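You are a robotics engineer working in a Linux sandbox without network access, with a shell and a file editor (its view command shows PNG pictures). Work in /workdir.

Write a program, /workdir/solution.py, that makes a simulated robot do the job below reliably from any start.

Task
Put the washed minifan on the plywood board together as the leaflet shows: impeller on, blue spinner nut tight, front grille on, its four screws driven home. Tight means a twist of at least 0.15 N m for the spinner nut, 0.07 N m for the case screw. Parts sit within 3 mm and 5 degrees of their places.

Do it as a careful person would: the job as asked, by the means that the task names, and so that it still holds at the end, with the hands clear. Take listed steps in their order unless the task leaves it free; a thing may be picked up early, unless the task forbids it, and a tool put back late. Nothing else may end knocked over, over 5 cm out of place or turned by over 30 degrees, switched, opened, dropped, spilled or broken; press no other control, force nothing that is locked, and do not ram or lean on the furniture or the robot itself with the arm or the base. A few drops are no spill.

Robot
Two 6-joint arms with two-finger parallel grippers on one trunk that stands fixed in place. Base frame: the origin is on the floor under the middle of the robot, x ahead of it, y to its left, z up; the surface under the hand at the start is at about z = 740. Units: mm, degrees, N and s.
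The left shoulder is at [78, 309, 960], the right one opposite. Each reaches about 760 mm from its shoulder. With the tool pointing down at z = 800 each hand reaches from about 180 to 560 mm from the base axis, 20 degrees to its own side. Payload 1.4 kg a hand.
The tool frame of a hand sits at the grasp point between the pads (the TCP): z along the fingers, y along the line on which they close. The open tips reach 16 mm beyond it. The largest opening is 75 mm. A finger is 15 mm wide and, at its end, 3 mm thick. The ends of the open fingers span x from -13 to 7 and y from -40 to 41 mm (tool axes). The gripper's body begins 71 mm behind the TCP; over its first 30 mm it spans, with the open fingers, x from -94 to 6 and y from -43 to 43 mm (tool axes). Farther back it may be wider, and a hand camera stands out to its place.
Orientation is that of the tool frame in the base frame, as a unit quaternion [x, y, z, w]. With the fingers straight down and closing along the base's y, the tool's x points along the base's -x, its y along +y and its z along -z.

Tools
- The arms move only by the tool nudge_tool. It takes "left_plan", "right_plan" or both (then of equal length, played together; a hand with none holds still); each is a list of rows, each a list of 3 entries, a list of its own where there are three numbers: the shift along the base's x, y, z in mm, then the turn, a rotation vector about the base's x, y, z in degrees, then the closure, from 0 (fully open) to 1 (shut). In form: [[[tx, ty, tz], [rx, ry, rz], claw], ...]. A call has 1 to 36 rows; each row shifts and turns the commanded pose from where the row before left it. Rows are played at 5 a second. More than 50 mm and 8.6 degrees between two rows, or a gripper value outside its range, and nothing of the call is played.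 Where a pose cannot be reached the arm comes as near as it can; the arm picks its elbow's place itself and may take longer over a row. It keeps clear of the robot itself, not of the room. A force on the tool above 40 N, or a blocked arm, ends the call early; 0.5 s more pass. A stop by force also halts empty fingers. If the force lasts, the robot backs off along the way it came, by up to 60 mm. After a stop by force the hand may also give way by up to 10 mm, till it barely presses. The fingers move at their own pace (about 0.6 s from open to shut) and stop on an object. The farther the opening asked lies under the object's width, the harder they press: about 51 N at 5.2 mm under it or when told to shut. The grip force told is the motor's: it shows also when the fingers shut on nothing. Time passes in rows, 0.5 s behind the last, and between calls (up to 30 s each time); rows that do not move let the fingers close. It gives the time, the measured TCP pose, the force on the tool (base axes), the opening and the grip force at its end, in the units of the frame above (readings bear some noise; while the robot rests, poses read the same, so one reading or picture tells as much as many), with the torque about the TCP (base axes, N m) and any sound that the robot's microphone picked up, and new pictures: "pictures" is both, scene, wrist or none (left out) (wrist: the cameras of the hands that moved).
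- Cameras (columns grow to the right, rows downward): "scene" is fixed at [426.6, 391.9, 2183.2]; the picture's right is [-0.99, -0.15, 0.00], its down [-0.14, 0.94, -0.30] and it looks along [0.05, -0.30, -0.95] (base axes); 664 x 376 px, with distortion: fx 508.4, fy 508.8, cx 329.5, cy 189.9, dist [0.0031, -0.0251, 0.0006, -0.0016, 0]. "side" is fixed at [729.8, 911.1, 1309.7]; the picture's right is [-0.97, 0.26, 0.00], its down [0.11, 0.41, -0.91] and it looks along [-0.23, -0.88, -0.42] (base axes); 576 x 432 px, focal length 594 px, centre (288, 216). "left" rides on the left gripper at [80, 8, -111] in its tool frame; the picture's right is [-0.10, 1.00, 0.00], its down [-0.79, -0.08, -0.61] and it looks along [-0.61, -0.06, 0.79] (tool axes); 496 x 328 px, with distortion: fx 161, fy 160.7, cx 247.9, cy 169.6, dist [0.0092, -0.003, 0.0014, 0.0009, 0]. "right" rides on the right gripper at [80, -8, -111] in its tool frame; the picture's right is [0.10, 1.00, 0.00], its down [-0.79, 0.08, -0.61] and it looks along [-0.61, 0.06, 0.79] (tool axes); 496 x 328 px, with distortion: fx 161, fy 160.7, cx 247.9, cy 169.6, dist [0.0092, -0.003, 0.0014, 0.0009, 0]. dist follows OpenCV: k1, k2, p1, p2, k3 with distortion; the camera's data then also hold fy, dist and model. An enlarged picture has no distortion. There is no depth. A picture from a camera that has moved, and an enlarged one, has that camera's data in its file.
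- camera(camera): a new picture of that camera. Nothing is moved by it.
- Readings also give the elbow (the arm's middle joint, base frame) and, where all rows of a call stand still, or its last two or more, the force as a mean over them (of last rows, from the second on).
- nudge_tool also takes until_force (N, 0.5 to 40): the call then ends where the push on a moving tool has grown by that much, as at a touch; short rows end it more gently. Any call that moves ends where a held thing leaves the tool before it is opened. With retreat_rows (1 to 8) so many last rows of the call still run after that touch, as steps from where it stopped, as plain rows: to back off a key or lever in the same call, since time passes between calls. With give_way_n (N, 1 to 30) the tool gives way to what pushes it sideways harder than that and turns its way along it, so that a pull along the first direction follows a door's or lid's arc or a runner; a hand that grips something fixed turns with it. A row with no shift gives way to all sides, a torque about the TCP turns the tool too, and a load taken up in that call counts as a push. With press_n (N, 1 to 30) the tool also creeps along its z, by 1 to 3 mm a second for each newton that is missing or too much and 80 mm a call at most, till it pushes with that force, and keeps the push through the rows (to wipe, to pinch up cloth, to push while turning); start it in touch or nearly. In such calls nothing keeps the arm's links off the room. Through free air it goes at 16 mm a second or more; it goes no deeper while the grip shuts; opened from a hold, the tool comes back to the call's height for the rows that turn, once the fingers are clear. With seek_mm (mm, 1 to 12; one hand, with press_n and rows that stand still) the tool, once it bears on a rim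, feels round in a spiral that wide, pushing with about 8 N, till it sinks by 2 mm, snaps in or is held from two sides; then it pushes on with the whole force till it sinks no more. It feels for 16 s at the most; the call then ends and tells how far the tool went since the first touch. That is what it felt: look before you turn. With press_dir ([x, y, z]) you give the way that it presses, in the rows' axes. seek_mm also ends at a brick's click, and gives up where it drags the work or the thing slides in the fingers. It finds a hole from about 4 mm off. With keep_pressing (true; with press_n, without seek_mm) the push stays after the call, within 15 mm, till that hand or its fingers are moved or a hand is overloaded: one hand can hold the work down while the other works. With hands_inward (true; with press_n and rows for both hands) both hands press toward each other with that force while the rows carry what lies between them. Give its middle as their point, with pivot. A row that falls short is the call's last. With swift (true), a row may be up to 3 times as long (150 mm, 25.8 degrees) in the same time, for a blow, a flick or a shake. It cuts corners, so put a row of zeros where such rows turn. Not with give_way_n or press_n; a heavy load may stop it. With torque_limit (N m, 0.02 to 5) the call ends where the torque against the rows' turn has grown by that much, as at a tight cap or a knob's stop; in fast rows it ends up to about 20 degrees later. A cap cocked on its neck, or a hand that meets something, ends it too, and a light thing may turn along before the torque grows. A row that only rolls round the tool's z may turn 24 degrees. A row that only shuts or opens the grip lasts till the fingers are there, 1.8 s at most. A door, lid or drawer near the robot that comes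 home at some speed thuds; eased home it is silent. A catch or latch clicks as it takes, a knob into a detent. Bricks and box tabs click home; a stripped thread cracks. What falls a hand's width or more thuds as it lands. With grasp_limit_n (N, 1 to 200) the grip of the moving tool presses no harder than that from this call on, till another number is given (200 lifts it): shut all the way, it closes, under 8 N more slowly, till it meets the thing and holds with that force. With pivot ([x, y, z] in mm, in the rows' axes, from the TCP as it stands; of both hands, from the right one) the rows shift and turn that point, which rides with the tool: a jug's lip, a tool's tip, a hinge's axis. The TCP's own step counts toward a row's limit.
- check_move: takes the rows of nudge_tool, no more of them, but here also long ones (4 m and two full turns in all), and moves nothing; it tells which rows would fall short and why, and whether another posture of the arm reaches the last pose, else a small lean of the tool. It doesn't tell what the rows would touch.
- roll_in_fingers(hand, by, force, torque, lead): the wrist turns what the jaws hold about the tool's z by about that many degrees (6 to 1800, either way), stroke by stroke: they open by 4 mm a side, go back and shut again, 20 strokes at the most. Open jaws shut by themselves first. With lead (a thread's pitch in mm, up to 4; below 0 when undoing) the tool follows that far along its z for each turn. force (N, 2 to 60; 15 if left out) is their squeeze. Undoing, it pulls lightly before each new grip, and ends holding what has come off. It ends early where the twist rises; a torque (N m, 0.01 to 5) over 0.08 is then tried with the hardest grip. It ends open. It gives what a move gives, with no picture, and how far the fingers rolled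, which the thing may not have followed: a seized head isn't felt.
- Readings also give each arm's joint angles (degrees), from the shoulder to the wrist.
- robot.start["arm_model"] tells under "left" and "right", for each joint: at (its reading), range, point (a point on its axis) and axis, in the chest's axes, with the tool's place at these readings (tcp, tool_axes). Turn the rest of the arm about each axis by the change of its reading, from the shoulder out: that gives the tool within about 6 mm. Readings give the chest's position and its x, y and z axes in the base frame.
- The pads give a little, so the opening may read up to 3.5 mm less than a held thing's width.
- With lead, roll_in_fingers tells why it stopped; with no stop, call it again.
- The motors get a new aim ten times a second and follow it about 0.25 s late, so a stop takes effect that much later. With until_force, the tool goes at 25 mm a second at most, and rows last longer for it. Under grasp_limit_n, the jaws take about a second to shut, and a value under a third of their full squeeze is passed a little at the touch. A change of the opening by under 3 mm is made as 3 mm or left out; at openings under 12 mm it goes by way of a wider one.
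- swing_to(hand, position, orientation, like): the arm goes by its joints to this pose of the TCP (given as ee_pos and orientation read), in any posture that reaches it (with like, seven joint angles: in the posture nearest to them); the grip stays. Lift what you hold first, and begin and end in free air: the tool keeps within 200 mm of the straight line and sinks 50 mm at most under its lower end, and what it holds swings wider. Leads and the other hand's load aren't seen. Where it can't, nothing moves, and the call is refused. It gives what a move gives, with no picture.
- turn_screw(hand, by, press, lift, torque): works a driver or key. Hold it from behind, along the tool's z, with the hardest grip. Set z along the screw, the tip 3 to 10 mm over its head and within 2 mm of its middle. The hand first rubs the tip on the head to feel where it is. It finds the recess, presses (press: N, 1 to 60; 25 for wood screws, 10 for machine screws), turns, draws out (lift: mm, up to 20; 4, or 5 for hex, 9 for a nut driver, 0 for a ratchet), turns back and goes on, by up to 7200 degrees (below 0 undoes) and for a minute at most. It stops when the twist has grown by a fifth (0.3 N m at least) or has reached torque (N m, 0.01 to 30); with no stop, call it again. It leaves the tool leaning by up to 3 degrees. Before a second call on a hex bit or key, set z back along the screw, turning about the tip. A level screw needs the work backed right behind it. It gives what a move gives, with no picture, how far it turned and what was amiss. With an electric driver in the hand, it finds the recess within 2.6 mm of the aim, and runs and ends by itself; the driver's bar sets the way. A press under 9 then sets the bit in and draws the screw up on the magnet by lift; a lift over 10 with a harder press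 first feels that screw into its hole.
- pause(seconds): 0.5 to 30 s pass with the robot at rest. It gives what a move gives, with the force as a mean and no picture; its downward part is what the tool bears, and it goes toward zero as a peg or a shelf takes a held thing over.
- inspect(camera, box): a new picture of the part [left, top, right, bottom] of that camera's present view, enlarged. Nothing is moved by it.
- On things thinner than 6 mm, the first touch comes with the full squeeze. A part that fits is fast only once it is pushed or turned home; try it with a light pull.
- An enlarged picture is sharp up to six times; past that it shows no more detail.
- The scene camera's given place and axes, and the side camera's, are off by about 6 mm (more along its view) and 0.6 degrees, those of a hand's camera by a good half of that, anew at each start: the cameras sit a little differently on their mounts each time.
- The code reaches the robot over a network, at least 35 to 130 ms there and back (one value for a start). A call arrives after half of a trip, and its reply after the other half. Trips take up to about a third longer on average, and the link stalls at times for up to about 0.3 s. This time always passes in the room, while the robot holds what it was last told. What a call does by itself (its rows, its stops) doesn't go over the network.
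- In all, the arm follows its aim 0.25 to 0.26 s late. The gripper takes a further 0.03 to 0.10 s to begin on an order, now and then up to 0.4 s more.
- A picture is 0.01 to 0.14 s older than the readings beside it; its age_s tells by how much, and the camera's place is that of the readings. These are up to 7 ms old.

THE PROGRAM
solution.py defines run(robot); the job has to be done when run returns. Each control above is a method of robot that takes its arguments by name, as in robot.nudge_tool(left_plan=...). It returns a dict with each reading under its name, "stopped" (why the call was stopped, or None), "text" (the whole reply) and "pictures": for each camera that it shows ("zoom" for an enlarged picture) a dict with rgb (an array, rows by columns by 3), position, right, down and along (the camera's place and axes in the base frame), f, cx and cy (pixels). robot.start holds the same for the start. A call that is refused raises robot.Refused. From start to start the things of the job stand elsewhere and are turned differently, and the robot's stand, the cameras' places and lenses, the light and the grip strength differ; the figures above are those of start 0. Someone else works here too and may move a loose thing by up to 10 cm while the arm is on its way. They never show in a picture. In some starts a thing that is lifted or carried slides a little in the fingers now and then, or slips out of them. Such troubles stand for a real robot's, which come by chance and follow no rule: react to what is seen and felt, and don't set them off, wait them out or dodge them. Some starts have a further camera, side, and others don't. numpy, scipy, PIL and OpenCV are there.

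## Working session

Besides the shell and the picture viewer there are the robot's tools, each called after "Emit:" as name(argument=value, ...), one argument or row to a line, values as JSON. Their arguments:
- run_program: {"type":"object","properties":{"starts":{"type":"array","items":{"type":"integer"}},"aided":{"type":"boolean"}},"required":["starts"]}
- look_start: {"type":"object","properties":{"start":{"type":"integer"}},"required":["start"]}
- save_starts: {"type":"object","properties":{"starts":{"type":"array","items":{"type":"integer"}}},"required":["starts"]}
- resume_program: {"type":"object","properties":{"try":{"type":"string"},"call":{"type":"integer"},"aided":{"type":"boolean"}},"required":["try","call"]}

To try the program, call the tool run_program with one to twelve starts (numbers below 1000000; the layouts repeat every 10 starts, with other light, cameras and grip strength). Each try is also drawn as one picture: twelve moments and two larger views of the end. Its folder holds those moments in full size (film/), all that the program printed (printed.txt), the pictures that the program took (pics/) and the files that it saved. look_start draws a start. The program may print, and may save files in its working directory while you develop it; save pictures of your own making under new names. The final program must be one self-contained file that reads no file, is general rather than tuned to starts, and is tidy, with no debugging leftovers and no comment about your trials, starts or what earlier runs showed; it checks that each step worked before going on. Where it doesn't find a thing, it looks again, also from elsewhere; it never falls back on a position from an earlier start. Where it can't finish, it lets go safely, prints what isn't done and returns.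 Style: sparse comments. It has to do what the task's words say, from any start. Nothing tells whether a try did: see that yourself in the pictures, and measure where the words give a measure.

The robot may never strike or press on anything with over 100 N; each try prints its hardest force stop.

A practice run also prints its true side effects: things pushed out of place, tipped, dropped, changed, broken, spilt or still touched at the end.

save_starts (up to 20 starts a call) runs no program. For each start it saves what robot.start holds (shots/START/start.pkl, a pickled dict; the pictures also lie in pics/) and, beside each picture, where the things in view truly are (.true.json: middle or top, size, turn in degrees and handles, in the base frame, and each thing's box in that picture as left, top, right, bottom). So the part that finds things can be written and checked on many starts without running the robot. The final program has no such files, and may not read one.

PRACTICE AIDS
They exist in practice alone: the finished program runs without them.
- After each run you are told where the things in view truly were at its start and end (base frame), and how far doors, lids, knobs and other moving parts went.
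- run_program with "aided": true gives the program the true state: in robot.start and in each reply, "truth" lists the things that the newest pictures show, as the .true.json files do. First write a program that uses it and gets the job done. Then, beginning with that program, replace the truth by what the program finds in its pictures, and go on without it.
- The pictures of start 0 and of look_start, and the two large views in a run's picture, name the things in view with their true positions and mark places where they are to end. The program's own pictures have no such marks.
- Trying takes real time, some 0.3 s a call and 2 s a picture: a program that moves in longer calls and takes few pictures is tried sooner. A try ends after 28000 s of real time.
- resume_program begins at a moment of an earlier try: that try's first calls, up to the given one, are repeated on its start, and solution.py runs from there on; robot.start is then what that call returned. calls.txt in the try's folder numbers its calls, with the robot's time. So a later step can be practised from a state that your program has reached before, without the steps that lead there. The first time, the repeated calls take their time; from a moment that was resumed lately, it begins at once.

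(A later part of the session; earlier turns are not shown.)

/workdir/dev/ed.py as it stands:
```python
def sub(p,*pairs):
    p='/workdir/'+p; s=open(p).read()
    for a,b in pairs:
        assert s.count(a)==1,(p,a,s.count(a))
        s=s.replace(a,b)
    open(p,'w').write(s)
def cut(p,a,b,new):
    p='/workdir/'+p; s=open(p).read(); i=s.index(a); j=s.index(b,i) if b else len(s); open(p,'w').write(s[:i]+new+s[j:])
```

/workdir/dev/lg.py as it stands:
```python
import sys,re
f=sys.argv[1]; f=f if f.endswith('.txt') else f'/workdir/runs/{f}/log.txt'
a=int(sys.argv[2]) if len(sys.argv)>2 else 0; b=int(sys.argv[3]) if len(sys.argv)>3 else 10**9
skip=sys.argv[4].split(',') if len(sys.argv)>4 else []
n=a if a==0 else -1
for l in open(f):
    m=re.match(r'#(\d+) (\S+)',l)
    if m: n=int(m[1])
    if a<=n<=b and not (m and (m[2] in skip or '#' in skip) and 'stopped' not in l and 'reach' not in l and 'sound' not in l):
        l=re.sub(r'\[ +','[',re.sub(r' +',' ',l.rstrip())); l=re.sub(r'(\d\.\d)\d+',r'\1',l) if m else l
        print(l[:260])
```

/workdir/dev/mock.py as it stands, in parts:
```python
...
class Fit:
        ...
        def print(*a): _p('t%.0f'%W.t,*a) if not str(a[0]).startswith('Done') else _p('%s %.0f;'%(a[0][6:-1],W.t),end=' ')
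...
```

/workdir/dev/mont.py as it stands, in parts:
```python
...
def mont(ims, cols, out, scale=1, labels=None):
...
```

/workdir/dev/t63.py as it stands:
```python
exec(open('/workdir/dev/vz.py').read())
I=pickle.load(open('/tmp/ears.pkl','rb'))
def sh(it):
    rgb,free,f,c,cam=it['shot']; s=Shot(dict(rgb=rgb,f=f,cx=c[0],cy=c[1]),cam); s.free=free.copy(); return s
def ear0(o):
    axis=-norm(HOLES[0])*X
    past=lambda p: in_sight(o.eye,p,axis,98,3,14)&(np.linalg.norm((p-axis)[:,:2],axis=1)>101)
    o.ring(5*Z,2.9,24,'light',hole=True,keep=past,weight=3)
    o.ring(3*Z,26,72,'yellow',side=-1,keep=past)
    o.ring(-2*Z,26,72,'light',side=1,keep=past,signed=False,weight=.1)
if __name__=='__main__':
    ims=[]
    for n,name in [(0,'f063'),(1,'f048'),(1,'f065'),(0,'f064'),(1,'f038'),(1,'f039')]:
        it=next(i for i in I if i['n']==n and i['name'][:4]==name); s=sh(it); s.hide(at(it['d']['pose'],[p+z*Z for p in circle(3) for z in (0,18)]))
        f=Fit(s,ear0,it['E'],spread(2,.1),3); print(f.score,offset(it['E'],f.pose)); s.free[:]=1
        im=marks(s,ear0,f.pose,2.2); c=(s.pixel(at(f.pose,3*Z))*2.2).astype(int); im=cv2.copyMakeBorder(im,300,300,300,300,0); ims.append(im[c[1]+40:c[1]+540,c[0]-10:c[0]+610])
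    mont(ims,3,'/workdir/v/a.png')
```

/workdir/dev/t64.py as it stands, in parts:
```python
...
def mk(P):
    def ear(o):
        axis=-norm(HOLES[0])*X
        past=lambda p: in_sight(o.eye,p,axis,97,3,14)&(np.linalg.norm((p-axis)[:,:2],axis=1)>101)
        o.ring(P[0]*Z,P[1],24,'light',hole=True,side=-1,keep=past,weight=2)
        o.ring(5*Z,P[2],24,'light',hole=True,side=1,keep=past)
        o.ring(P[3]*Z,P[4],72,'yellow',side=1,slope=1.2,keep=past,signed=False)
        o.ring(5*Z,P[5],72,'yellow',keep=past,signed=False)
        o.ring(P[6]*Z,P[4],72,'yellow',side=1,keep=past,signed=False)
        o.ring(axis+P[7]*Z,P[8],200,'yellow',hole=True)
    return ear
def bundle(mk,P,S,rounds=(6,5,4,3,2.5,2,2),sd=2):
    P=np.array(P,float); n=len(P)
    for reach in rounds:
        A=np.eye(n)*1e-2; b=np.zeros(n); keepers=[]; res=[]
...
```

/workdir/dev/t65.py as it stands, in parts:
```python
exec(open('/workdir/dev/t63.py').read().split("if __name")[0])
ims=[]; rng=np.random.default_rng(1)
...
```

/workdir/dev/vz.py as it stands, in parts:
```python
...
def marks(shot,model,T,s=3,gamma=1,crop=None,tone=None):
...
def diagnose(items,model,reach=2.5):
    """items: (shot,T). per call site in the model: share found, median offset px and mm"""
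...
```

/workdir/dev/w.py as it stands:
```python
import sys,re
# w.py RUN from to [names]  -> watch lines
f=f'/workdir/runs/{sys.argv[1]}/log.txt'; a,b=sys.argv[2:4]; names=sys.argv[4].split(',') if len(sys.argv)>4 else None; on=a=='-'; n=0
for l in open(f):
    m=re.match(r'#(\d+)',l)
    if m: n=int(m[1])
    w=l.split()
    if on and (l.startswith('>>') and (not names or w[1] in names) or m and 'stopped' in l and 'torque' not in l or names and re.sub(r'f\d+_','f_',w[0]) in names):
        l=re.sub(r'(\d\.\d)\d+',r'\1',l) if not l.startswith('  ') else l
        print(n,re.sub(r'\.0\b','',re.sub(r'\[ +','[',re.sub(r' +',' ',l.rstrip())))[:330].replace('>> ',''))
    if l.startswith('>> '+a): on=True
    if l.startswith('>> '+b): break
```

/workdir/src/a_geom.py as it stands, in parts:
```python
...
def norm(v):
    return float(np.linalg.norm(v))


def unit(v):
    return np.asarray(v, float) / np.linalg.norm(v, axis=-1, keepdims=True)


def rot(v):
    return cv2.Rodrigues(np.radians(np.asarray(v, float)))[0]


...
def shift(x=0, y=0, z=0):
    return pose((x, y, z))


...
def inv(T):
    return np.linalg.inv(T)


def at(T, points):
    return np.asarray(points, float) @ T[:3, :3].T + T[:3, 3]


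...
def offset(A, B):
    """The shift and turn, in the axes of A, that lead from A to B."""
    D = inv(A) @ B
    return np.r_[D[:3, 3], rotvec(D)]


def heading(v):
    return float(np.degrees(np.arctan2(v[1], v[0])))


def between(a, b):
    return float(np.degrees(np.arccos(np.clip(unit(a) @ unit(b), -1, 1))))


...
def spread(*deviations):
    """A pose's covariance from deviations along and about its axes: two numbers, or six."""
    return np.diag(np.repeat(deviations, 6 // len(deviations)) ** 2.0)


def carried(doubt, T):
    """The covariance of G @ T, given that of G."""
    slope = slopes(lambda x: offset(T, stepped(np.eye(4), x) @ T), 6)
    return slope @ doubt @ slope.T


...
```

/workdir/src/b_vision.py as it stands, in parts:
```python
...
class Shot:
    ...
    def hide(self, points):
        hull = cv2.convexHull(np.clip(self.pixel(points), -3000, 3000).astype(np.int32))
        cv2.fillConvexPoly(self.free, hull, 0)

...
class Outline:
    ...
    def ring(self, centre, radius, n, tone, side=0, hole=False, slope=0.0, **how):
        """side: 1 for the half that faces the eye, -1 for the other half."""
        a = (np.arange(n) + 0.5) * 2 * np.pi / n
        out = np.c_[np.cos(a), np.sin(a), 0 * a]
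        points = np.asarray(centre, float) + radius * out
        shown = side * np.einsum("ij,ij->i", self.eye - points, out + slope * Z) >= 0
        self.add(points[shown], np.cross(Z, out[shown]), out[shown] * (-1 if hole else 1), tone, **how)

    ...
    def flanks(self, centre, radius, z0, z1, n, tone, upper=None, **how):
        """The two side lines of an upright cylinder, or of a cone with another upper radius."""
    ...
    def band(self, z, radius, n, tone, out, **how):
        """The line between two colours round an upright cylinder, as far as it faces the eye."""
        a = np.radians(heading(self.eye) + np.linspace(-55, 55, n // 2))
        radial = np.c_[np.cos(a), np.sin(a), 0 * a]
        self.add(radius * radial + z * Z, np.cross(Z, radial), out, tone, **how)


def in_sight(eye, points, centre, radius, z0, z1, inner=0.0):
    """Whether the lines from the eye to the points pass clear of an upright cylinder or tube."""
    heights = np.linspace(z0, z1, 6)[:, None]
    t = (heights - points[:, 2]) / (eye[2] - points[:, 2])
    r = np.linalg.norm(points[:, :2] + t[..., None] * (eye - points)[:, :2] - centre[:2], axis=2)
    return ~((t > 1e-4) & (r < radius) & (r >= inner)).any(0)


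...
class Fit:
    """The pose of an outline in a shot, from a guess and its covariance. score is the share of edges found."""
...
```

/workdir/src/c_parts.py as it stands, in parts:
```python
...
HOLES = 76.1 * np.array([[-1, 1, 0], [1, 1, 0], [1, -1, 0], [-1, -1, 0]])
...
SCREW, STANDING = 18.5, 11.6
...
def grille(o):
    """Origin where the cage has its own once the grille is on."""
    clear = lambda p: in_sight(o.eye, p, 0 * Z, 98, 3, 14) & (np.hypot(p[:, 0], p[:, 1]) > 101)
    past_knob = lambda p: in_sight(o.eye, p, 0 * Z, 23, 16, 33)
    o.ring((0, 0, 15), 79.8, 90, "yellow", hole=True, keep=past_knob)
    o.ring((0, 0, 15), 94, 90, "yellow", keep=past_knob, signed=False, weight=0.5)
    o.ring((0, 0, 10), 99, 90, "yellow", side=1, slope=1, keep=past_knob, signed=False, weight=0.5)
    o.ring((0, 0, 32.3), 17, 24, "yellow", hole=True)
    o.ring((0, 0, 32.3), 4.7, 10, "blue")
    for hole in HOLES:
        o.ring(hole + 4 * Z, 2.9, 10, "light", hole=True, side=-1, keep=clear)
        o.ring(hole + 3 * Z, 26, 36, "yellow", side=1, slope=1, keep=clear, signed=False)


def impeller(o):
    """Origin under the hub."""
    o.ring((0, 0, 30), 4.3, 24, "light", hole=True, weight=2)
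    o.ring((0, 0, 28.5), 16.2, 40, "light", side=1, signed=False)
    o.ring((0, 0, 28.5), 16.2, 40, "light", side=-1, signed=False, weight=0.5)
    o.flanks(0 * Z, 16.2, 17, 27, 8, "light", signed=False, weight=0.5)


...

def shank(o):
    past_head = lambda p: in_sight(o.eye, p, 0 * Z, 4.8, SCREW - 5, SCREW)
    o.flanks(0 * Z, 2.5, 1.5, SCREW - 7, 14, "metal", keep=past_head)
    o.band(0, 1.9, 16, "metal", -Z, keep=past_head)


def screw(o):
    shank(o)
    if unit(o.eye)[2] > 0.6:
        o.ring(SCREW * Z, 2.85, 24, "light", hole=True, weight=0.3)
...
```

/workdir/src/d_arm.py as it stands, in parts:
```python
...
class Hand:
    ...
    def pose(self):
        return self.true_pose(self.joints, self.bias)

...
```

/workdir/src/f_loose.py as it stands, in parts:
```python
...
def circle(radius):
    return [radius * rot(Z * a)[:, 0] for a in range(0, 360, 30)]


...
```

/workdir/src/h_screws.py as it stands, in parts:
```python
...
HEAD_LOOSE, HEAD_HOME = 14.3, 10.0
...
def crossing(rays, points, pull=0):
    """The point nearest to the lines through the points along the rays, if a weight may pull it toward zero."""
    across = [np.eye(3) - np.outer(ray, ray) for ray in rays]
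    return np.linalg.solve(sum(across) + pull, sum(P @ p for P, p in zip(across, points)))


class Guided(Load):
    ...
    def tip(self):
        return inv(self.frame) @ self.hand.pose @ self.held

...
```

View /workdir/v/a.png

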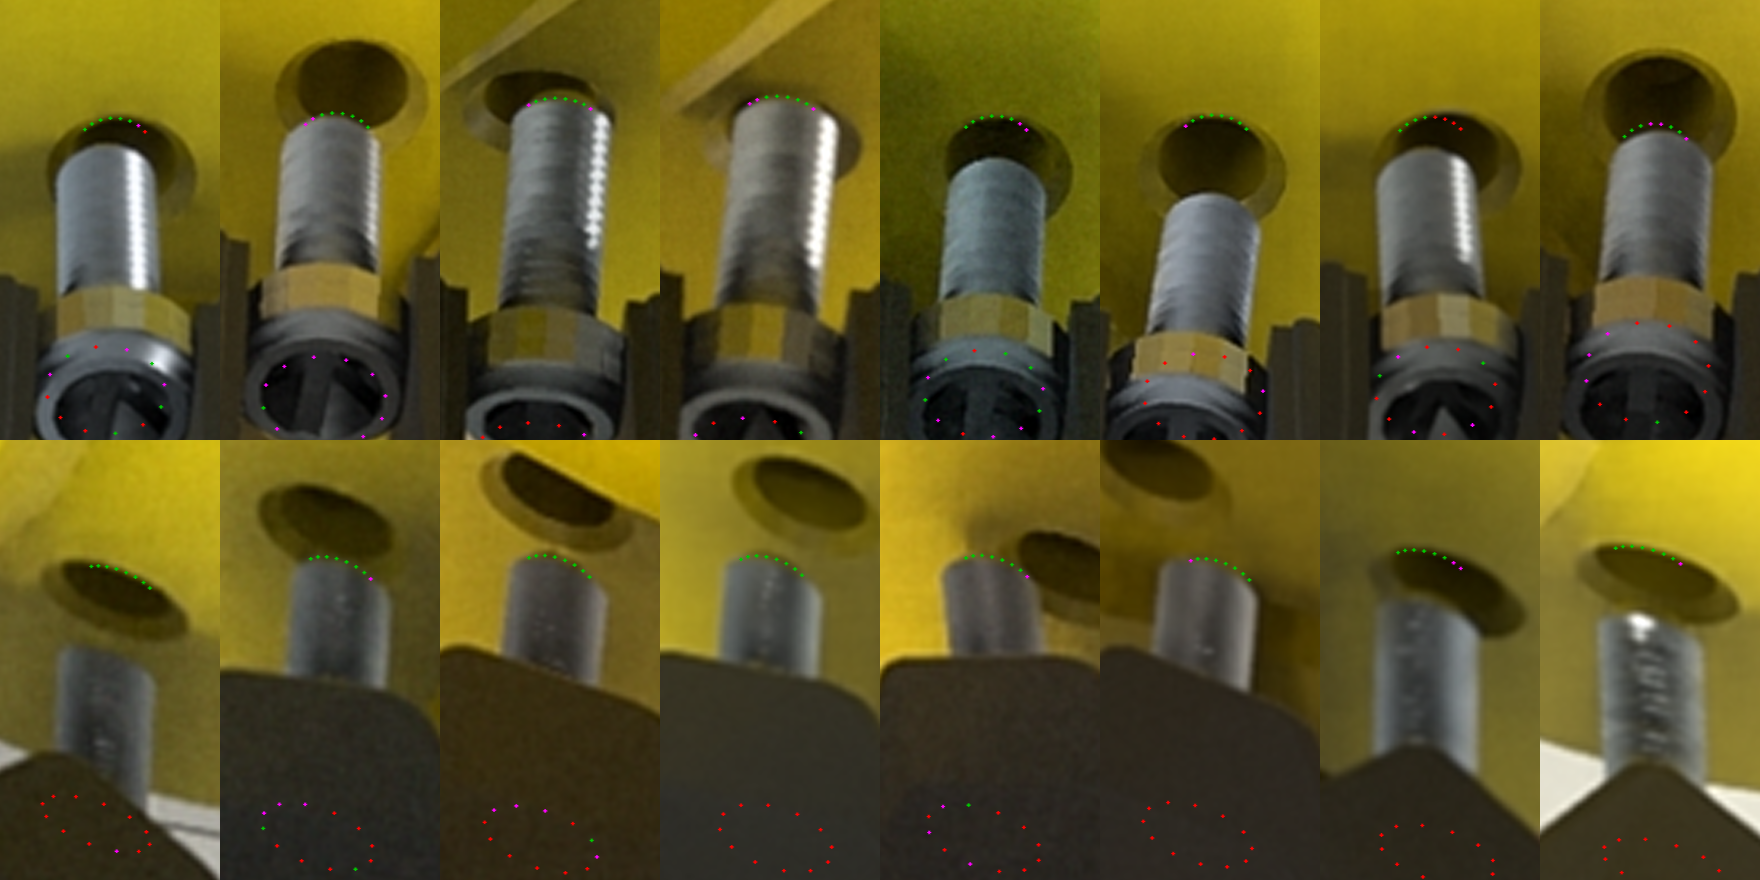

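```bash
cd /workdir; cat > dev/t66.py <<'E'
exec(open('/workdir/dev/t64.py').read().split("if __name__=")[0])
def mk(P):
    def m(o):
        past_head = lambda p: in_sight(o.eye, p, 0 * Z, 4.8, SCREW - 5, SCREW)
        o.flanks(0 * Z, P[0], 2.5, SCREW - 7, 14, "white", keep=past_head)
        o.band(P[1], P[2], 24, "white", -Z, keep=past_head)
        o.ring(SCREW * Z, P[3], 24, "light", hole=True)
        o.ring(SCREW * Z, P[4], 24, "light", side=1)
    return m
P=[2.5,1,2.3,2.85,3.65]; S=[]
for it in [i for i in I if i['side']=='right'][::2]:
    s=sh(it); f=Fit(s,mk(P),it['d']['guess'],carried(spread(3,1,2,1,1,.1),shift(z=-15)),6)
    if f.score>.4: S.append((s,[f.pose],it['d']['guess']))
print(len(S)); P=bundle(mk,P,S,(6,6,5,5,4,4,3,3,2.5,2,2)); diagnose([(s,T[0]) for s,T,_ in S],mk(P))
E
OMP_NUM_THREADS=1 python3 dev/t66.py
```

```text
82
6 [2.52 1.09 2.51 2.87 3.77] mad 0.29
6 [2.52 1.12 2.55 2.88 3.8 ] mad 0.29
5 [2.52 1.13 2.57 2.87 3.8 ] mad 0.29
5 [2.52 1.14 2.57 2.87 3.8 ] mad 0.29
4 [2.52 1.14 2.59 2.87 3.8 ] mad 0.28
4 [2.52 1.14 2.59 2.87 3.8 ] mad 0.28
3 [2.52 1.15 2.6  2.87 3.79] mad 0.27
3 [2.52 1.14 2.59 2.87 3.79] mad 0.27
2.5 [2.52 1.14 2.6  2.87 3.79] mad 0.27
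2 [2.52 1.15 2.6  2.86 3.79] mad 0.26
2 [2.52 1.15 2.6  2.86 3.79] mad 0.26
1567 found 0.97 px  0.01 mm  0.00 mad 0.27 con 0.60 | o.flanks(0 * Z, P[0], 2.5, SCREW - 7, 14, "white", keep=past_head)
 984 found 0.93 px -0.00 mm -0.00 mad 0.21 con 0.69 | o.band(P[1], P[2], 24, "white", -Z, keep=past_head)
1106 found 0.91 px  0.03 mm  0.01 mad 0.29 con 0.70 | o.ring(SCREW * Z, P[3], 24, "light", hole=True)
 407 found 0.70 px  0.09 mm  0.01 mad 0.29 con 0.49 | o.ring(SCREW * Z, P[4], 24, "light", side=1)
```

```bash
cd /workdir; python3 - <<'E'
exec(open('dev/ed.py').read())
sub('src/c_parts.py',('''def shank(o):
    past_head = lambda p: in_sight(o.eye, p, 0 * Z, 4.8, SCREW - 5, SCREW)
    o.flanks(0 * Z, 2.5, 1.5, SCREW - 7, 14, "metal", keep=past_head)
    o.band(0, 1.9, 16, "metal", -Z, keep=past_head)


def screw(o):
    shank(o)
''','''def shank(o, tone, end):
    past_head = lambda p: in_sight(o.eye, p, 0 * Z, 4.8, SCREW - 5, SCREW)
    o.flanks(0 * Z, 2.5, 1.5, SCREW - 7, 14, tone, keep=past_head)
    o.band(*end, tone, -Z, keep=past_head)


def screw_over_ear(o):
    shank(o, "white", (1, 2.5, 24))
    o.ring(SCREW * Z, 2.85, 24, "light", hole=True, weight=0.5)


def screw(o):
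    shank(o, "metal", (0, 1.9, 16))
'''),
('''def impeller(o):''','''def ear(o):
    """One of the grille's ears, with the origin moved under its hole and x pointing outward."""
    axis = -norm(HOLES[0]) * X
    clear = lambda p: in_sight(o.eye, p, axis, 97, 3, 15) & (np.linalg.norm((p - axis)[:, :2], axis=1) > 101)
    o.ring(5 * Z, 2.9, 24, "light", hole=True, side=-1, keep=clear, weight=2)
    o.ring(6 * Z, 3.9, 24, "light", hole=True, side=1, keep=clear)
    o.ring(6 * Z, 23, 72, "yellow", side=-1, slope=1, keep=clear, signed=False)
    o.ring(3 * Z, 26, 72, "yellow", side=1, slope=1, keep=clear, signed=False)
    o.ring(-2 * Z, 26, 72, "yellow", side=1, keep=clear, signed=False)
    o.ring(axis + 15 * Z, 79.8, 200, "yellow", hole=True, weight=0.5)


def impeller(o):'''),
('''        o.ring(hole + 4 * Z, 2.9, 10, "light", hole=True, side=-1, keep=clear)
        o.ring(hole + 3 * Z, 26, 36, "yellow", side=1, slope=1, keep=clear, signed=False)''',
'''        o.ring(hole + 5 * Z, 2.9, 10, "light", hole=True, side=-1, keep=clear)
        o.ring(hole + 3 * Z, 26, 36, "yellow", side=-1, keep=clear, weight=2)
        o.ring(hole - 2 * Z, 26, 36, "yellow", side=1, keep=clear, weight=2)'''))
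E
cat > dev/t67.py <<'E'
exec(open('/workdir/dev/t63.py').read().split("if __name")[0])
import re
rows=[]; prev=None; bad=[]
for it in I:
    s=sh(it); f=Fit(s,screw_over_ear,it['d']['guess'],it['d']['doubt'],9)
    s.hide(at(f.pose,[p+z*Z for p in circle(3.2) for z in (0.5,SCREW)])); e=Fit(s,ear,it['E'],spread(1.5,.1),3)
    F=e.pose@inv(pose(it['hole'],rot(Z*heading(it['hole'])))); tip=inv(F)@f.pose; cam=inv(F)@s.camera
    it.update(ray=unit(tip[:3,3]-cam[:3,3]),tip=tip[:3,3]-it['hole']-(HEAD_LOOSE-SCREW)*Z,sc=(f.score,f.count,e.score,e.count),eo=offset(it['E'],e.pose)[:3],axis=tip[:3,2])
    if f.score<.65 or e.score<.65: bad.append(marks(s,ear,e.pose,.8) if e.score<.65 else marks(sh(it),screw_over_ear,f.pose,.8)); print('low',it['n'],it['name'],it['side'],np.array(it['sc']))
    if it['side']=='right' and prev and prev['side']=='left' and min(it['sc'][0],it['sc'][2],prev['sc'][0],prev['sc'][2])>.55:
        p=crossing([it['ray'],prev['ray']],[it['tip'],prev['tip']]); gap=(it['tip']-prev['tip'])@unit(np.cross(it['ray'],prev['ray']))
        t=eval(re.sub(r'array','',it['line'].split('TRUE')[1]))[0]
        rows.append([it['n'],*it['hole'][:2],gap,*(p-t[0]+(0,-8.2,5)),between(prev['axis'],Z),t[2],*it['eo'],*prev['eo']])
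    prev=it
R=np.array(rows); print(len(R),'mean',R.mean(0)[3:],'\nsd',R.std(0)[3:],'\nmax',abs(R).max(0)[3:])
for h in HOLES: k=np.linalg.norm(R[:,1:3]-h[:2],axis=1)<1; print(h[:2],k.sum(),R[k,3:7].mean(0),R[k,3:7].std(0))
for side in('left','right'): print(side,np.percentile([i['sc'] for i in I if i['side']==side],[0,5,50],axis=0))
mont(bad[:20],5,'/workdir/v/a.png')
E
OMP_NUM_THREADS=1 python3 dev/t67.py
```

```text
low 0 f089_shank left [  0.64  33.     0.86 118.  ]
low 2 f036_shank right [ 0.62 46.    0.77 46.  ]
low 2 f042_shank right [ 0.61 51.    0.77 45.  ]
low 3 f063_shank right [ 0.55 52.    0.67 43.  ]
low 3 f066_shank right [ 0.57 53.    0.83 48.  ]
low 3 f069_shank right [ 0.61 54.    0.67 40.  ]
low 3 f072_shank right [ 0.57 53.    0.8  48.  ]
low 3 f075_shank right [ 0.6  51.    0.79 46.  ]
low 3 f078_shank right [ 0.54 53.    0.73 45.  ]
low 4 f031_shank left [ 0.46 27.    0.87 92.  ]
low 4 f033_shank left [ 0.47 35.    0.9  94.  ]
low 4 f036_shank left [ 0.65 26.    0.94 98.  ]
low 4 f086_shank left [ 0.61 36.    0.95 96.  ]
low 4 f105_shank left [  0.64  33.     0.9  108.  ]
low 4 f109_shank left [ 0.6 21.   0.9 98. ]
low 4 f112_shank left [ 0.51 33.    0.93 99.  ]
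low 6 f035_shank right [ 0.58 54.    0.62 38.  ]
low 6 f041_shank right [ 0.62 53.    0.66 37.  ]
low 8 f062_shank left [  0.61  36.     0.84 136.  ]
low 8 f065_shank left [  0.49  40.     0.84 137.  ]
low 8 f088_shank right [ 0.64 41.    0.84 65.  ]
low 8 f091_shank right [ 0.61 41.    0.88 66.  ]
low 9 f036_shank right [ 0.48 52.    0.69 48.  ]
low 9 f041_shank right [ 0.5  53.    0.71 48.  ]
158 mean [-0.08  0.04 -0.05 -0.1   1.4   2.81 -0.01 -0.04  0.26  0.16  0.5   0.33] 
sd [0.54 0.8  0.73 0.57 1.56 2.75 0.46 0.52 0.42 0.93 0.7  0.74] 
max [ 2.09  1.93  1.81  2.55  7.45 12.    2.29  2.28  1.88  2.51  2.42  2.46]
[-76.1  76.1] 34 [-0.29 -0.14 -0.07 -0.11] [0.8  0.7  0.6  0.55]
[76.1 76.1] 38 [-0.11 -0.08  0.05 -0.23] [0.46 0.84 0.82 0.65]
[ 76.1 -76.1] 52 [ 0.04  0.25 -0.06 -0.06] [0.48 0.85 0.7  0.59]
[-76.1 -76.1] 34 [-0.04  0.01 -0.14 -0.01] [0.26 0.67 0.77 0.4 ]
left [[  0.46  17.     0.71  60.  ]
 [  0.66  21.     0.8   64.8 ]
 [  0.93  27.     0.89 109.  ]]
right [[ 0.48 33.    0.62 37.  ]
 [ 0.61 36.    0.74 45.1 ]
 [ 0.86 46.    0.86 69.  ]]
```

View /workdir/v/a.png

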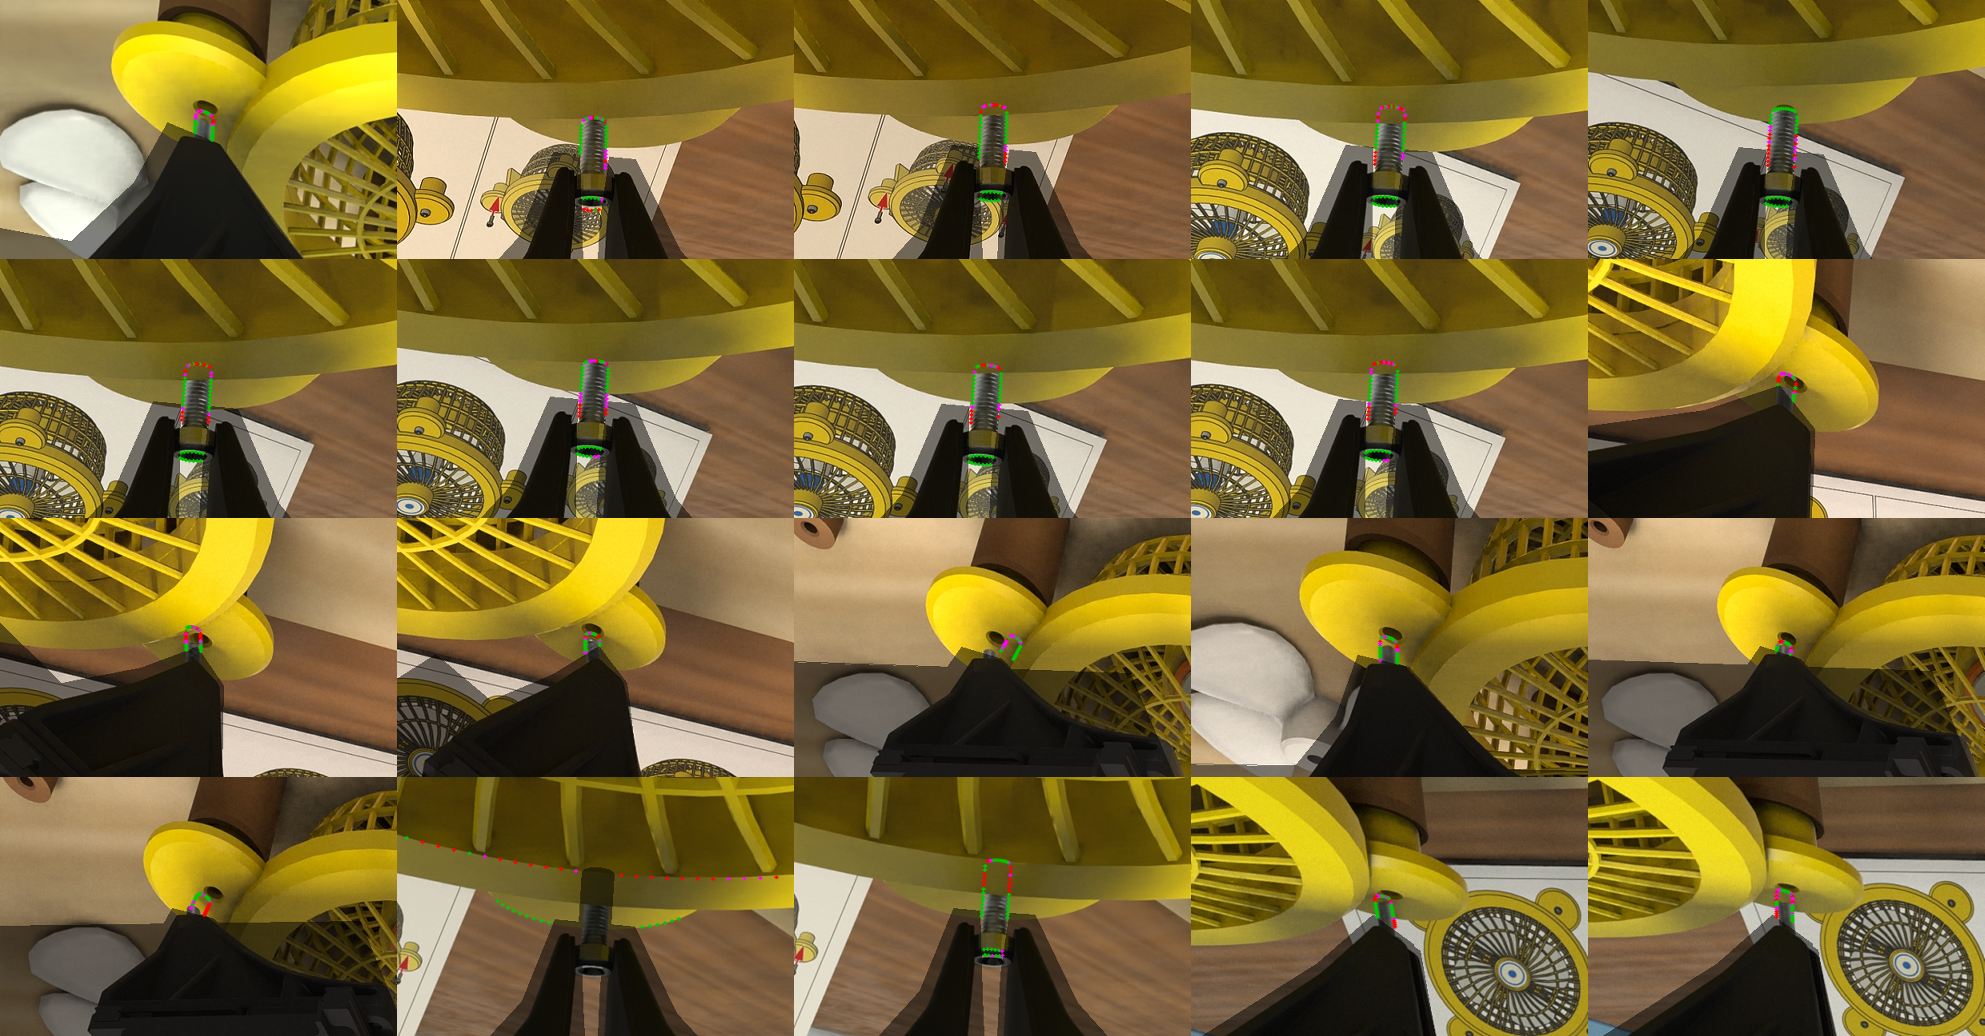

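```bash
cd /workdir; python3 dev/w.py 034_start4 put_grille put_screws take,find_tip,correct,hover | sed 's/array//g' | grep -v "find_tip right" | tail -42 | cut -c1-170 | sed -E 's/\(\(\[[^]]*\]\), /(/' | head -24
```

```text
229 find_tip left (([-0.6, -0.1 , 8.7]), ([-0, 0, 1. ])) arm [-0.6 0.9 12.6] TRUE [(([-1, -8.8, 18. ]), -137, 7)]
229 correct 2.9 [-1.7 -0.3 10.2] [3.6 1 30.8] [-0 -0 -1. ]
233 find_tip left (([1.2, -0.2, 16.6]), ([-0, -0. , 1. ])) arm [0.2 -0.8 13.2] TRUE [(([1, -9.5, 21. ]), -136, 7)]
233 correct 3.2 [1.3 -0.2 16.2 ] [4.6 0.3 27.8] [-0 -0 -1. ]
233 hover t263 [1.3 -0.2 16.2 ]
238 find_tip left (([-1.7, -1.4, 10.1]), ([0, 0. , 1. ])) arm [-0.5 -0.7 13.2] TRUE [(([-1, -8.8, 19. ]), -136, 6)]
238 correct 3 [-1.7 -1.3 10.4] [3.4 0.9 30.6] [-0 -0 -1. ]
242 find_tip left None arm [-0.1 -0.9 12.3] TRUE [(-136, 7)]
246 find_tip left None arm [-0.1 -0.9 12.3] TRUE [(-136, 7)]
250 find_tip left None arm [-0.1 -0.9 12.3] TRUE [(-136, 7)]
254 find_tip left (([-0.9, -1.6, 10.7]), ([0.1, -0. , 0.9])) arm [-0.1 -0.9 12.3] TRUE [(([0.3, -8.8, 21. ]), -136, 7)]
254 correct 1.7 [-0.9 -1.4 10.8] [2.7 1.4 32.1] [0 -0 -1. ]
258 find_tip left None arm [4.7 -1.3 14.9] TRUE [(-136, 10)]
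262 find_tip left (([5.6, -0.4 , 19.9]), ([0.1 , -0, 1. ])) arm [4.7 -1.3 14.9] TRUE [(([5.2, -8, 24. ]), -136, 10)]
262 correct 4.5 [5.9 -0.6 19.2] [3.9 0.7 27.9] [0 -0 -1. ]
266 find_tip left (([5.7, -0.4, 19.9]), ([0, -0. , 1. ])) arm [5.8 -0.5 19.2] TRUE [(([5.2, -8, 24. ]), -136, 10)]
266 correct 0.4 [6. -0.4 19.6] [4.1 0.6 27.5] [0 -0 -1. ]
270 find_tip left (([8, -0.1, 18.5 ]), ([-0, -0. , 1. ])) arm [8.3 -0.2 18.4] TRUE [(([7.4, -8.7, 23. ]), -136, 11)]
270 correct 0.2 [8 -0.2 18.5] [3.9 0.5 27.4] [0 -0 -1. ]
270 hover t282 [8 -0.2 18.5]
275 find_tip left (([14.1, -4.3, 14.4]), ([-0, 0. , 1. ])) arm [13.9 -4.4 14.2] TRUE [(([13.1, -12.8, 19. ]), -137, 12)]
275 correct 0.5 [14.3 -4.1 14.1] [4.3 0.2 27.5] [0 -0 -1. ]
279 find_tip left (([14.2, -4.1, 14.2]), ([-0, 0. , 1. ])) arm [14.3 -4.1 14.3] TRUE [(([13.1, -12.8, 19. ]), -137, 12)]
279 correct 0 [14.2 -4.1 14.3 ] [4.2 0.2 27.5] [0 -0 -1. ]
```

```bash
cd /workdir; python3 dev/lg.py 034_start4 186 322 | grep "^#" | cut -c1-250 | awk 'NR<14 || NR>22'; grep -n "40 N\|force" runs/034_start4/log.txt | cut -c1-400 | head
```

```text
#187 release t223.2 r at [77.0 76.1 23.0] err [-0.0 -0.0 1.0] [0. -0. 0.] F [1.6 1.6 2.1] M [0.0, -0.0, -0.0] gap 7.8 54.3
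#188 release t224.1 r at [77.2 77.3 23.1] err [0.6 -1.0 1.1] [-0.2 -0.1 0.1 ] F [-1.8 -1.5 1.4] M [0.0, -0.0, -0.0] gap 13.6 0.0
#189 release t226.1 r at [77.6 77.4 65.8] err [-0.1 -0.3 -2.2] [-0.0 0.1 -0.1] F [-3.4 -0.8 -1.4] M [-0.0, -0.0, 0.0] gap 13.6 0.1
#190 travel t230.5 l at [-195.0 -436.4 170.6] err [-0.0 0.7 0.9] [0.4 -0.3 0.2] F [0.8 1.1 1.3] M [-0.0, 0.0, 0.0] gap 74.8 0.0
#193 travel t233.9 r at [219.9 -76.2 -10.1] err [0.4 0.6 2.8] [0.1 -0.0 0.0] F [0.2 0.5 1.1] M [0.0, 0.0, 0.0] gap 21.8 0.1
#195 take t235.8 r at [222.1 -78. -43.7] err [0.3 0.2 2.2 ] [0.2 -0.0 0.0] F [1.2 0.4 0.9] M [0.0, -0.0, -0.0] gap 21.8 0.1
#196 settle t236.6 r at [222.2 -77.7 -46.2] err [0.4 0.0 -0.2 ] [0.1 0.0 0.0] F [0. -0.5 1.5] M [0.0, 0.0, 0.0] gap 21.8 0.1
#198 take t237.7 r at [222.3 -78.0 -47.1] err [0.2 0.1 -1. ] [-0.1 0.0 0.2] F [0. -0.6 0.9] M [-0.0, 0.0, -0.0] gap 7.8 53.7
#199 take t239.2 r at [221.8 -78.8 -23.3] err [-0.1 0.8 -1.0] [-0.0 0.1 0. ] F [-0.3 0.4 -1.2] M [-0.0, 0.0, 0.0] gap 7.8 53.9
#201 travel t243.5 r at [77.3 -77.1 50.8] err [-1.2 -0.1 1.9] [-0.1 -0.0 0.0] F [-1.2 -0.9 0.1] M [-0.0, 0.0, 0.0] gap 7.8 53.9
#202 hover t244.8 r at [77.2 -77.4 39.5] err [-1.3 0.1 1.6] [-0.2 -0.0 0.2] F [0.9 0.2 -0.3] M [-0.0, 0.0, -0.0] gap 7.8 54.3
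#205 travel t248.7 l at [-80.9 -183.9 198.4] err [-1.6 -1.1 -0.8] [0.0 0.5 0.3] F [2. -0.1 0.4] M [-0.0, 0.0, -0.0] gap 74.8 0.0
#209 travel t250.9 l at [-45.2 -232.3 210.8] err [2.1 0. 0.8] [-0.1 -0.4 -0.4] F [0.8 -0.5 0.1] M [0.0, -0.0, -0.0] gap 74.8 0.1
#246 travel t271.2 l at [-83.2 -182.7 200.3] err [0.8 -0.2 0.9] [-0.0 -0.1 -0.1] F [-1.7 0.5 0.4] M [-0.0, 0.0, 0.0] gap 74.8 0.1
#250 travel t273.3 l at [-42.7 -233.4 210.0] err [-0.3 -0.9 -0.0] [-0.4 0.1 -0.3] F [0.6 0.6 0. ] M [-0.0, 0.0, -0.0] gap 74.8 0.1
#254 travel t275.9 l at [-114.4 -192.8 279.8] err [0.4 0.1 0.9] [0.2 -0.2 0.3] F [-2.9 0.1 -1.4] M [0.0, -0.0, 0.0] gap 74.8 0.0
#258 hover t277.3 r at [79.1 -76.5 43.0] err [0. 0. 0.] [0. 0. 0.] F [-2.2 -1.4 -1.3] M [0.0, 0.0, -0.0] gap 7.8 54.0 out of reach right hand out of reach, approached as far as the arm can: row 2 (row 2: joint 4 at its end (1 is at the shoulder); sho
#262 travel t279.7 l at [-83.3 -184.4 198.7] err [-0.4 1. -0.7] [0.2 0.2 -0.1] F [1.5 0. 1.2] M [0.0, 0.0, 0.0] gap 74.8 0.0
#266 hover t280.9 r at [78.7 -76.3 43.0] err [0. 0. 0.] [0. 0. 0.] F [0.2 0.6 -0.4] M [-0.0, 0.0, 0.0] gap 7.8 53.8 out of reach right hand out of reach, approached as far as the arm can: row 1 (row 1: joint 4 at its end (1 is at the shoulder); short
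#270 hover t282.1 r at [80.4 -77.0 41.6] err [0. 0. 0.] [0. -0. -0.] F [1.4 2.4 -0.1] M [0.0, 0.0, -0.0] gap 7.8 54.2 out of reach right hand out of reach, approached as far as the arm can: row 1 (row 1: joint 4 at its end (1 is at the shoulder); sho
#274 set_in t285.1 r at [80.5 -79.2 32.6 ] err [-3.0 -4.3 8.0] [2. -2.0 0.2] F [-0.5 -1.6 4.4] M [0.0, -0.0, 0.0] gap 7.8 53.8
#275 hover t285.9 r at [86.1 -81.2 37.5] err [0. 0. 0.] [0. -0. -0.] F [3. 2.8 0.8] M [-0.0, -0.0, 0.0] gap 7.8 53.5 out of reach right hand out of reach, approached as far as the arm can: row 1 (row 1: joint 4 at its end (1 is at the shoulder); shor
#279 hover t287.1 r at [86.0 -80.8 37.3] err [0. 0. 0.] [-0. 0. -0.] F [2.7 1.4 0.7] M [0.0, 0.0, -0.0] gap 7.8 54.3 out of reach right hand out of reach, approached as far as the arm can: row 1 (row 1: joint 4 at its end (1 is at the shoulder); shor
#283 hover t288.3 r at [85.9 -80.6 37.3] err [0. 0. 0.] [-0. 0. -0.] F [2.8 1.8 -0.1] M [0.0, -0.0, 0.0] gap 7.8 53.8 out of reach right hand out of reach, approached as far as the arm can: row 1 (row 1: joint 4 at its end (1 is at the shoulder); sho
#287 hover t289.5 r at [85.8 -80.5 37.3] err [0. 0. 0.] [-0. 0. -0.] F [2.1 2.4 0.3] M [-0.0, 0.0, 0.0] gap 7.8 54.3 out of reach right hand out of reach, approached as far as the arm can: row 1 (row 1: joint 4 at its end (1 is at the shoulder); shor
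#291 hover t291.3 r at [74.4 -77.6 36.2] err [-1.8 -0.1 -0.0] [-0.1 0.3 0.0] F [2.3 2. 0.3] M [0.0, 0.0, -0.0] gap 7.8 54.1
#295 set_in t294.1 r at [74.5 -76.0 31.5] err [-2.3 -0.4 9.9] [0.7 0.1 -0.3] F [-1.8 -0.8 13.4] M [0.0, -0.0, 0.0] gap 7.8 54.1
#296 hover t295.5 r at [72.2 -75.2 38.4] err [-0.1 0.6 1.9] [0.7 0.1 -0.3] F [-0.4 0.4 0.1] M [0.0, 0.0, 0.0] gap 7.8 54.6
#300 hover t297.3 r at [72.0 -74.2 37.1] err [0.6 0.0 1.1 ] [0.0 -0.2 -0.0] F [-0.3 1.5 0.8] M [0.0, -0.0, 0.0] gap 7.8 54.2
#304 hover t299.1 r at [72.7 -75.0 35.3] err [-0.1 -0.2 -0.2] [-0.1 0.1 -0. ] F [0.5 1. 1.3] M [0.0, 0.0, -0.0] gap 7.8 53.9
#308 hover t300.9 r at [73.6 -74.9 38.4] err [0.3 -0.6 -0.9] [-0.2 0.1 0. ] F [4.4 4.2 -0.1] M [-0.0, 0.0, 0.0] gap 7.8 53.9
#312 hover t302.7 r at [71.7 -75.9 38.4] err [0.5 -0.0 1.2] [0.2 -0.3 0.1 ] F [3. 2.9 0.8] M [0.0, 0.0, 0.0] gap 7.8 53.8
#316 set_in t305.5 r at [72.7 -76.4 27.0] err [-0.4 -0.6 4.8 ] [0.1 -0.0 0.0] F [-1.3 -0.5 7.1] M [0.1, -0.1, 0.0] gap 7.8 53.6
#318 release t306.3 r at [72.9 -76.4 27.5] err [-0.1 -0.1 1.5] [-0. 0. -0.] F [-2.7 -1.9 3.5] M [0.0, -0.0, -0.0] gap 7.8 54.0
#319 release t307.3 r at [74.1 -77.8 27.1] err [-1.7 0.0 1.1] [0.2 0.3 -0.0] F [-2.2 -1.8 0.9] M [0.0, 0.0, 0.0] gap 13.9 0.1
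#320 release t309.0 r at [75.8 -79.3 56.2] err [0. 0. 0.] [0. -0. 0.] F [2.1 2.7 -0.2] M [0.0, -0.0, -0.0] gap 13.9 0.0 out of reach right hand out of reach, approached as far as the arm can: row 6 (row 6: joint 4 at its end (1 is at the shoulder); s
#321 travel t312.6 l at [-193.8 -435.8 170.1] err [-0.3 -1.7 0.6] [0.0 -0.3 -0.1] F [-1.3 -0.7 -0.8] M [0.0, -0.0, -0.0] gap 74.8 0.0
444:#371 take t338.0 r at [329.35 -52.54 -68.8 ] err [0. 0. 0.] [-0.  0.  0.] F [-0.4 -2.  11.1] M [0.13, -0.29, -0.02] gap 42.3 0.0 stopped in row 1 (right hand): the force on the tool passed its limit at 40 N (the readings are from after the stop); the commanded pose is now the measured one stops so far: 1, the hardest at 40 N | stopped in row 1 (right hand): the force on the tool passed its lim
445:#372 take t339.0 r at [335.75 -52.89 -67.85] err [-4.8 -4.2  1.7] [-1.26  1.14  0.27] F [ 0.8 -6.7 18.8] M [0.34, -0.64, -0.21] gap 57.7 0.1  stops so far: 1, the hardest at 40 N
447:#374 travel t344.0 r at [241.79 -35.85 163.02] err [ 4.05  3.33 -3.08] [ 1.28  0.65 -0.44] F [-2.2  0.  -0.9] M [0.03, -0.03, 0.01] gap 74.8 0.1  stops so far: 1, the hardest at 40 N
448:#375 settle t344.8 r at [245.51 -36.99 165.83] err [ 0.85  1.23 -0.28] [ 0.2  -0.07  0.4 ] F [0.1 0.7 0.5] M [0.02, -0.01, 0.06] gap 74.8 0.1  stops so far: 1, the hardest at 40 N
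449:#378 travel t346.9 r at [297.98 -19.29  84.27] err [ 0.75 -0.93 -0.18] [-0.18 -0.1  -0.29] F [0.6 1.1 0.6] M [0.02, -0.01, 0.05] gap 74.8 0.0  stops so far: 1, the hardest at 40 N
453:#396 travel t353.1 r at [328.5  -57.72 -36.61] err [-2.23 -0.29  1.06] [ 0.28 -0.06  0.14] F [-0.4  0.1  1.1] M [-0.02, 0.04, 0.0] gap 57.7 0.1  stops so far: 1, the hardest at 40 N
455:#398 take t355.2 r at [330.34 -53.89 -69.65] err [-4.31 -0.22  4.19] [0.18 0.85 0.17] F [ 4.6 -1.7 20.7] M [-0.42, 0.27, 0.07] gap 57.7 0.2  stops so far: 1, the hardest at 40 N
457:#400 take t357.1 r at [330.84 -54.08 -69.24] err [-4.81 -0.32  4.69] [0.41 1.13 0.26] F [ 0.9 -1.4 21.8] M [-0.1, -0.31, -0.01] gap 32.5 30.5  stops so far: 1, the hardest at 40 N
458:#401 take t358.8 r at [332.6  -54.81 -44.35] err [-1.71 -0.72 -0.2 ] [ 0.21 -0.09 -0.12] F [-1.  -0.3 -0.9] M [0.01, -0.02, -0.01] gap 32.5 31.1  stops so far: 1, the hardest at 40 N
460:#403 travel t367.4 r at [309.09  87.86 -40.54] err [0.04 1.36 0.77] [0.15 0.03 0.04] F [ 0.3 -0.6  0.2] M [0.0, 0.01, -0.04] gap 32.5 30.8  stops so far: 1, the hardest at 40 N
```

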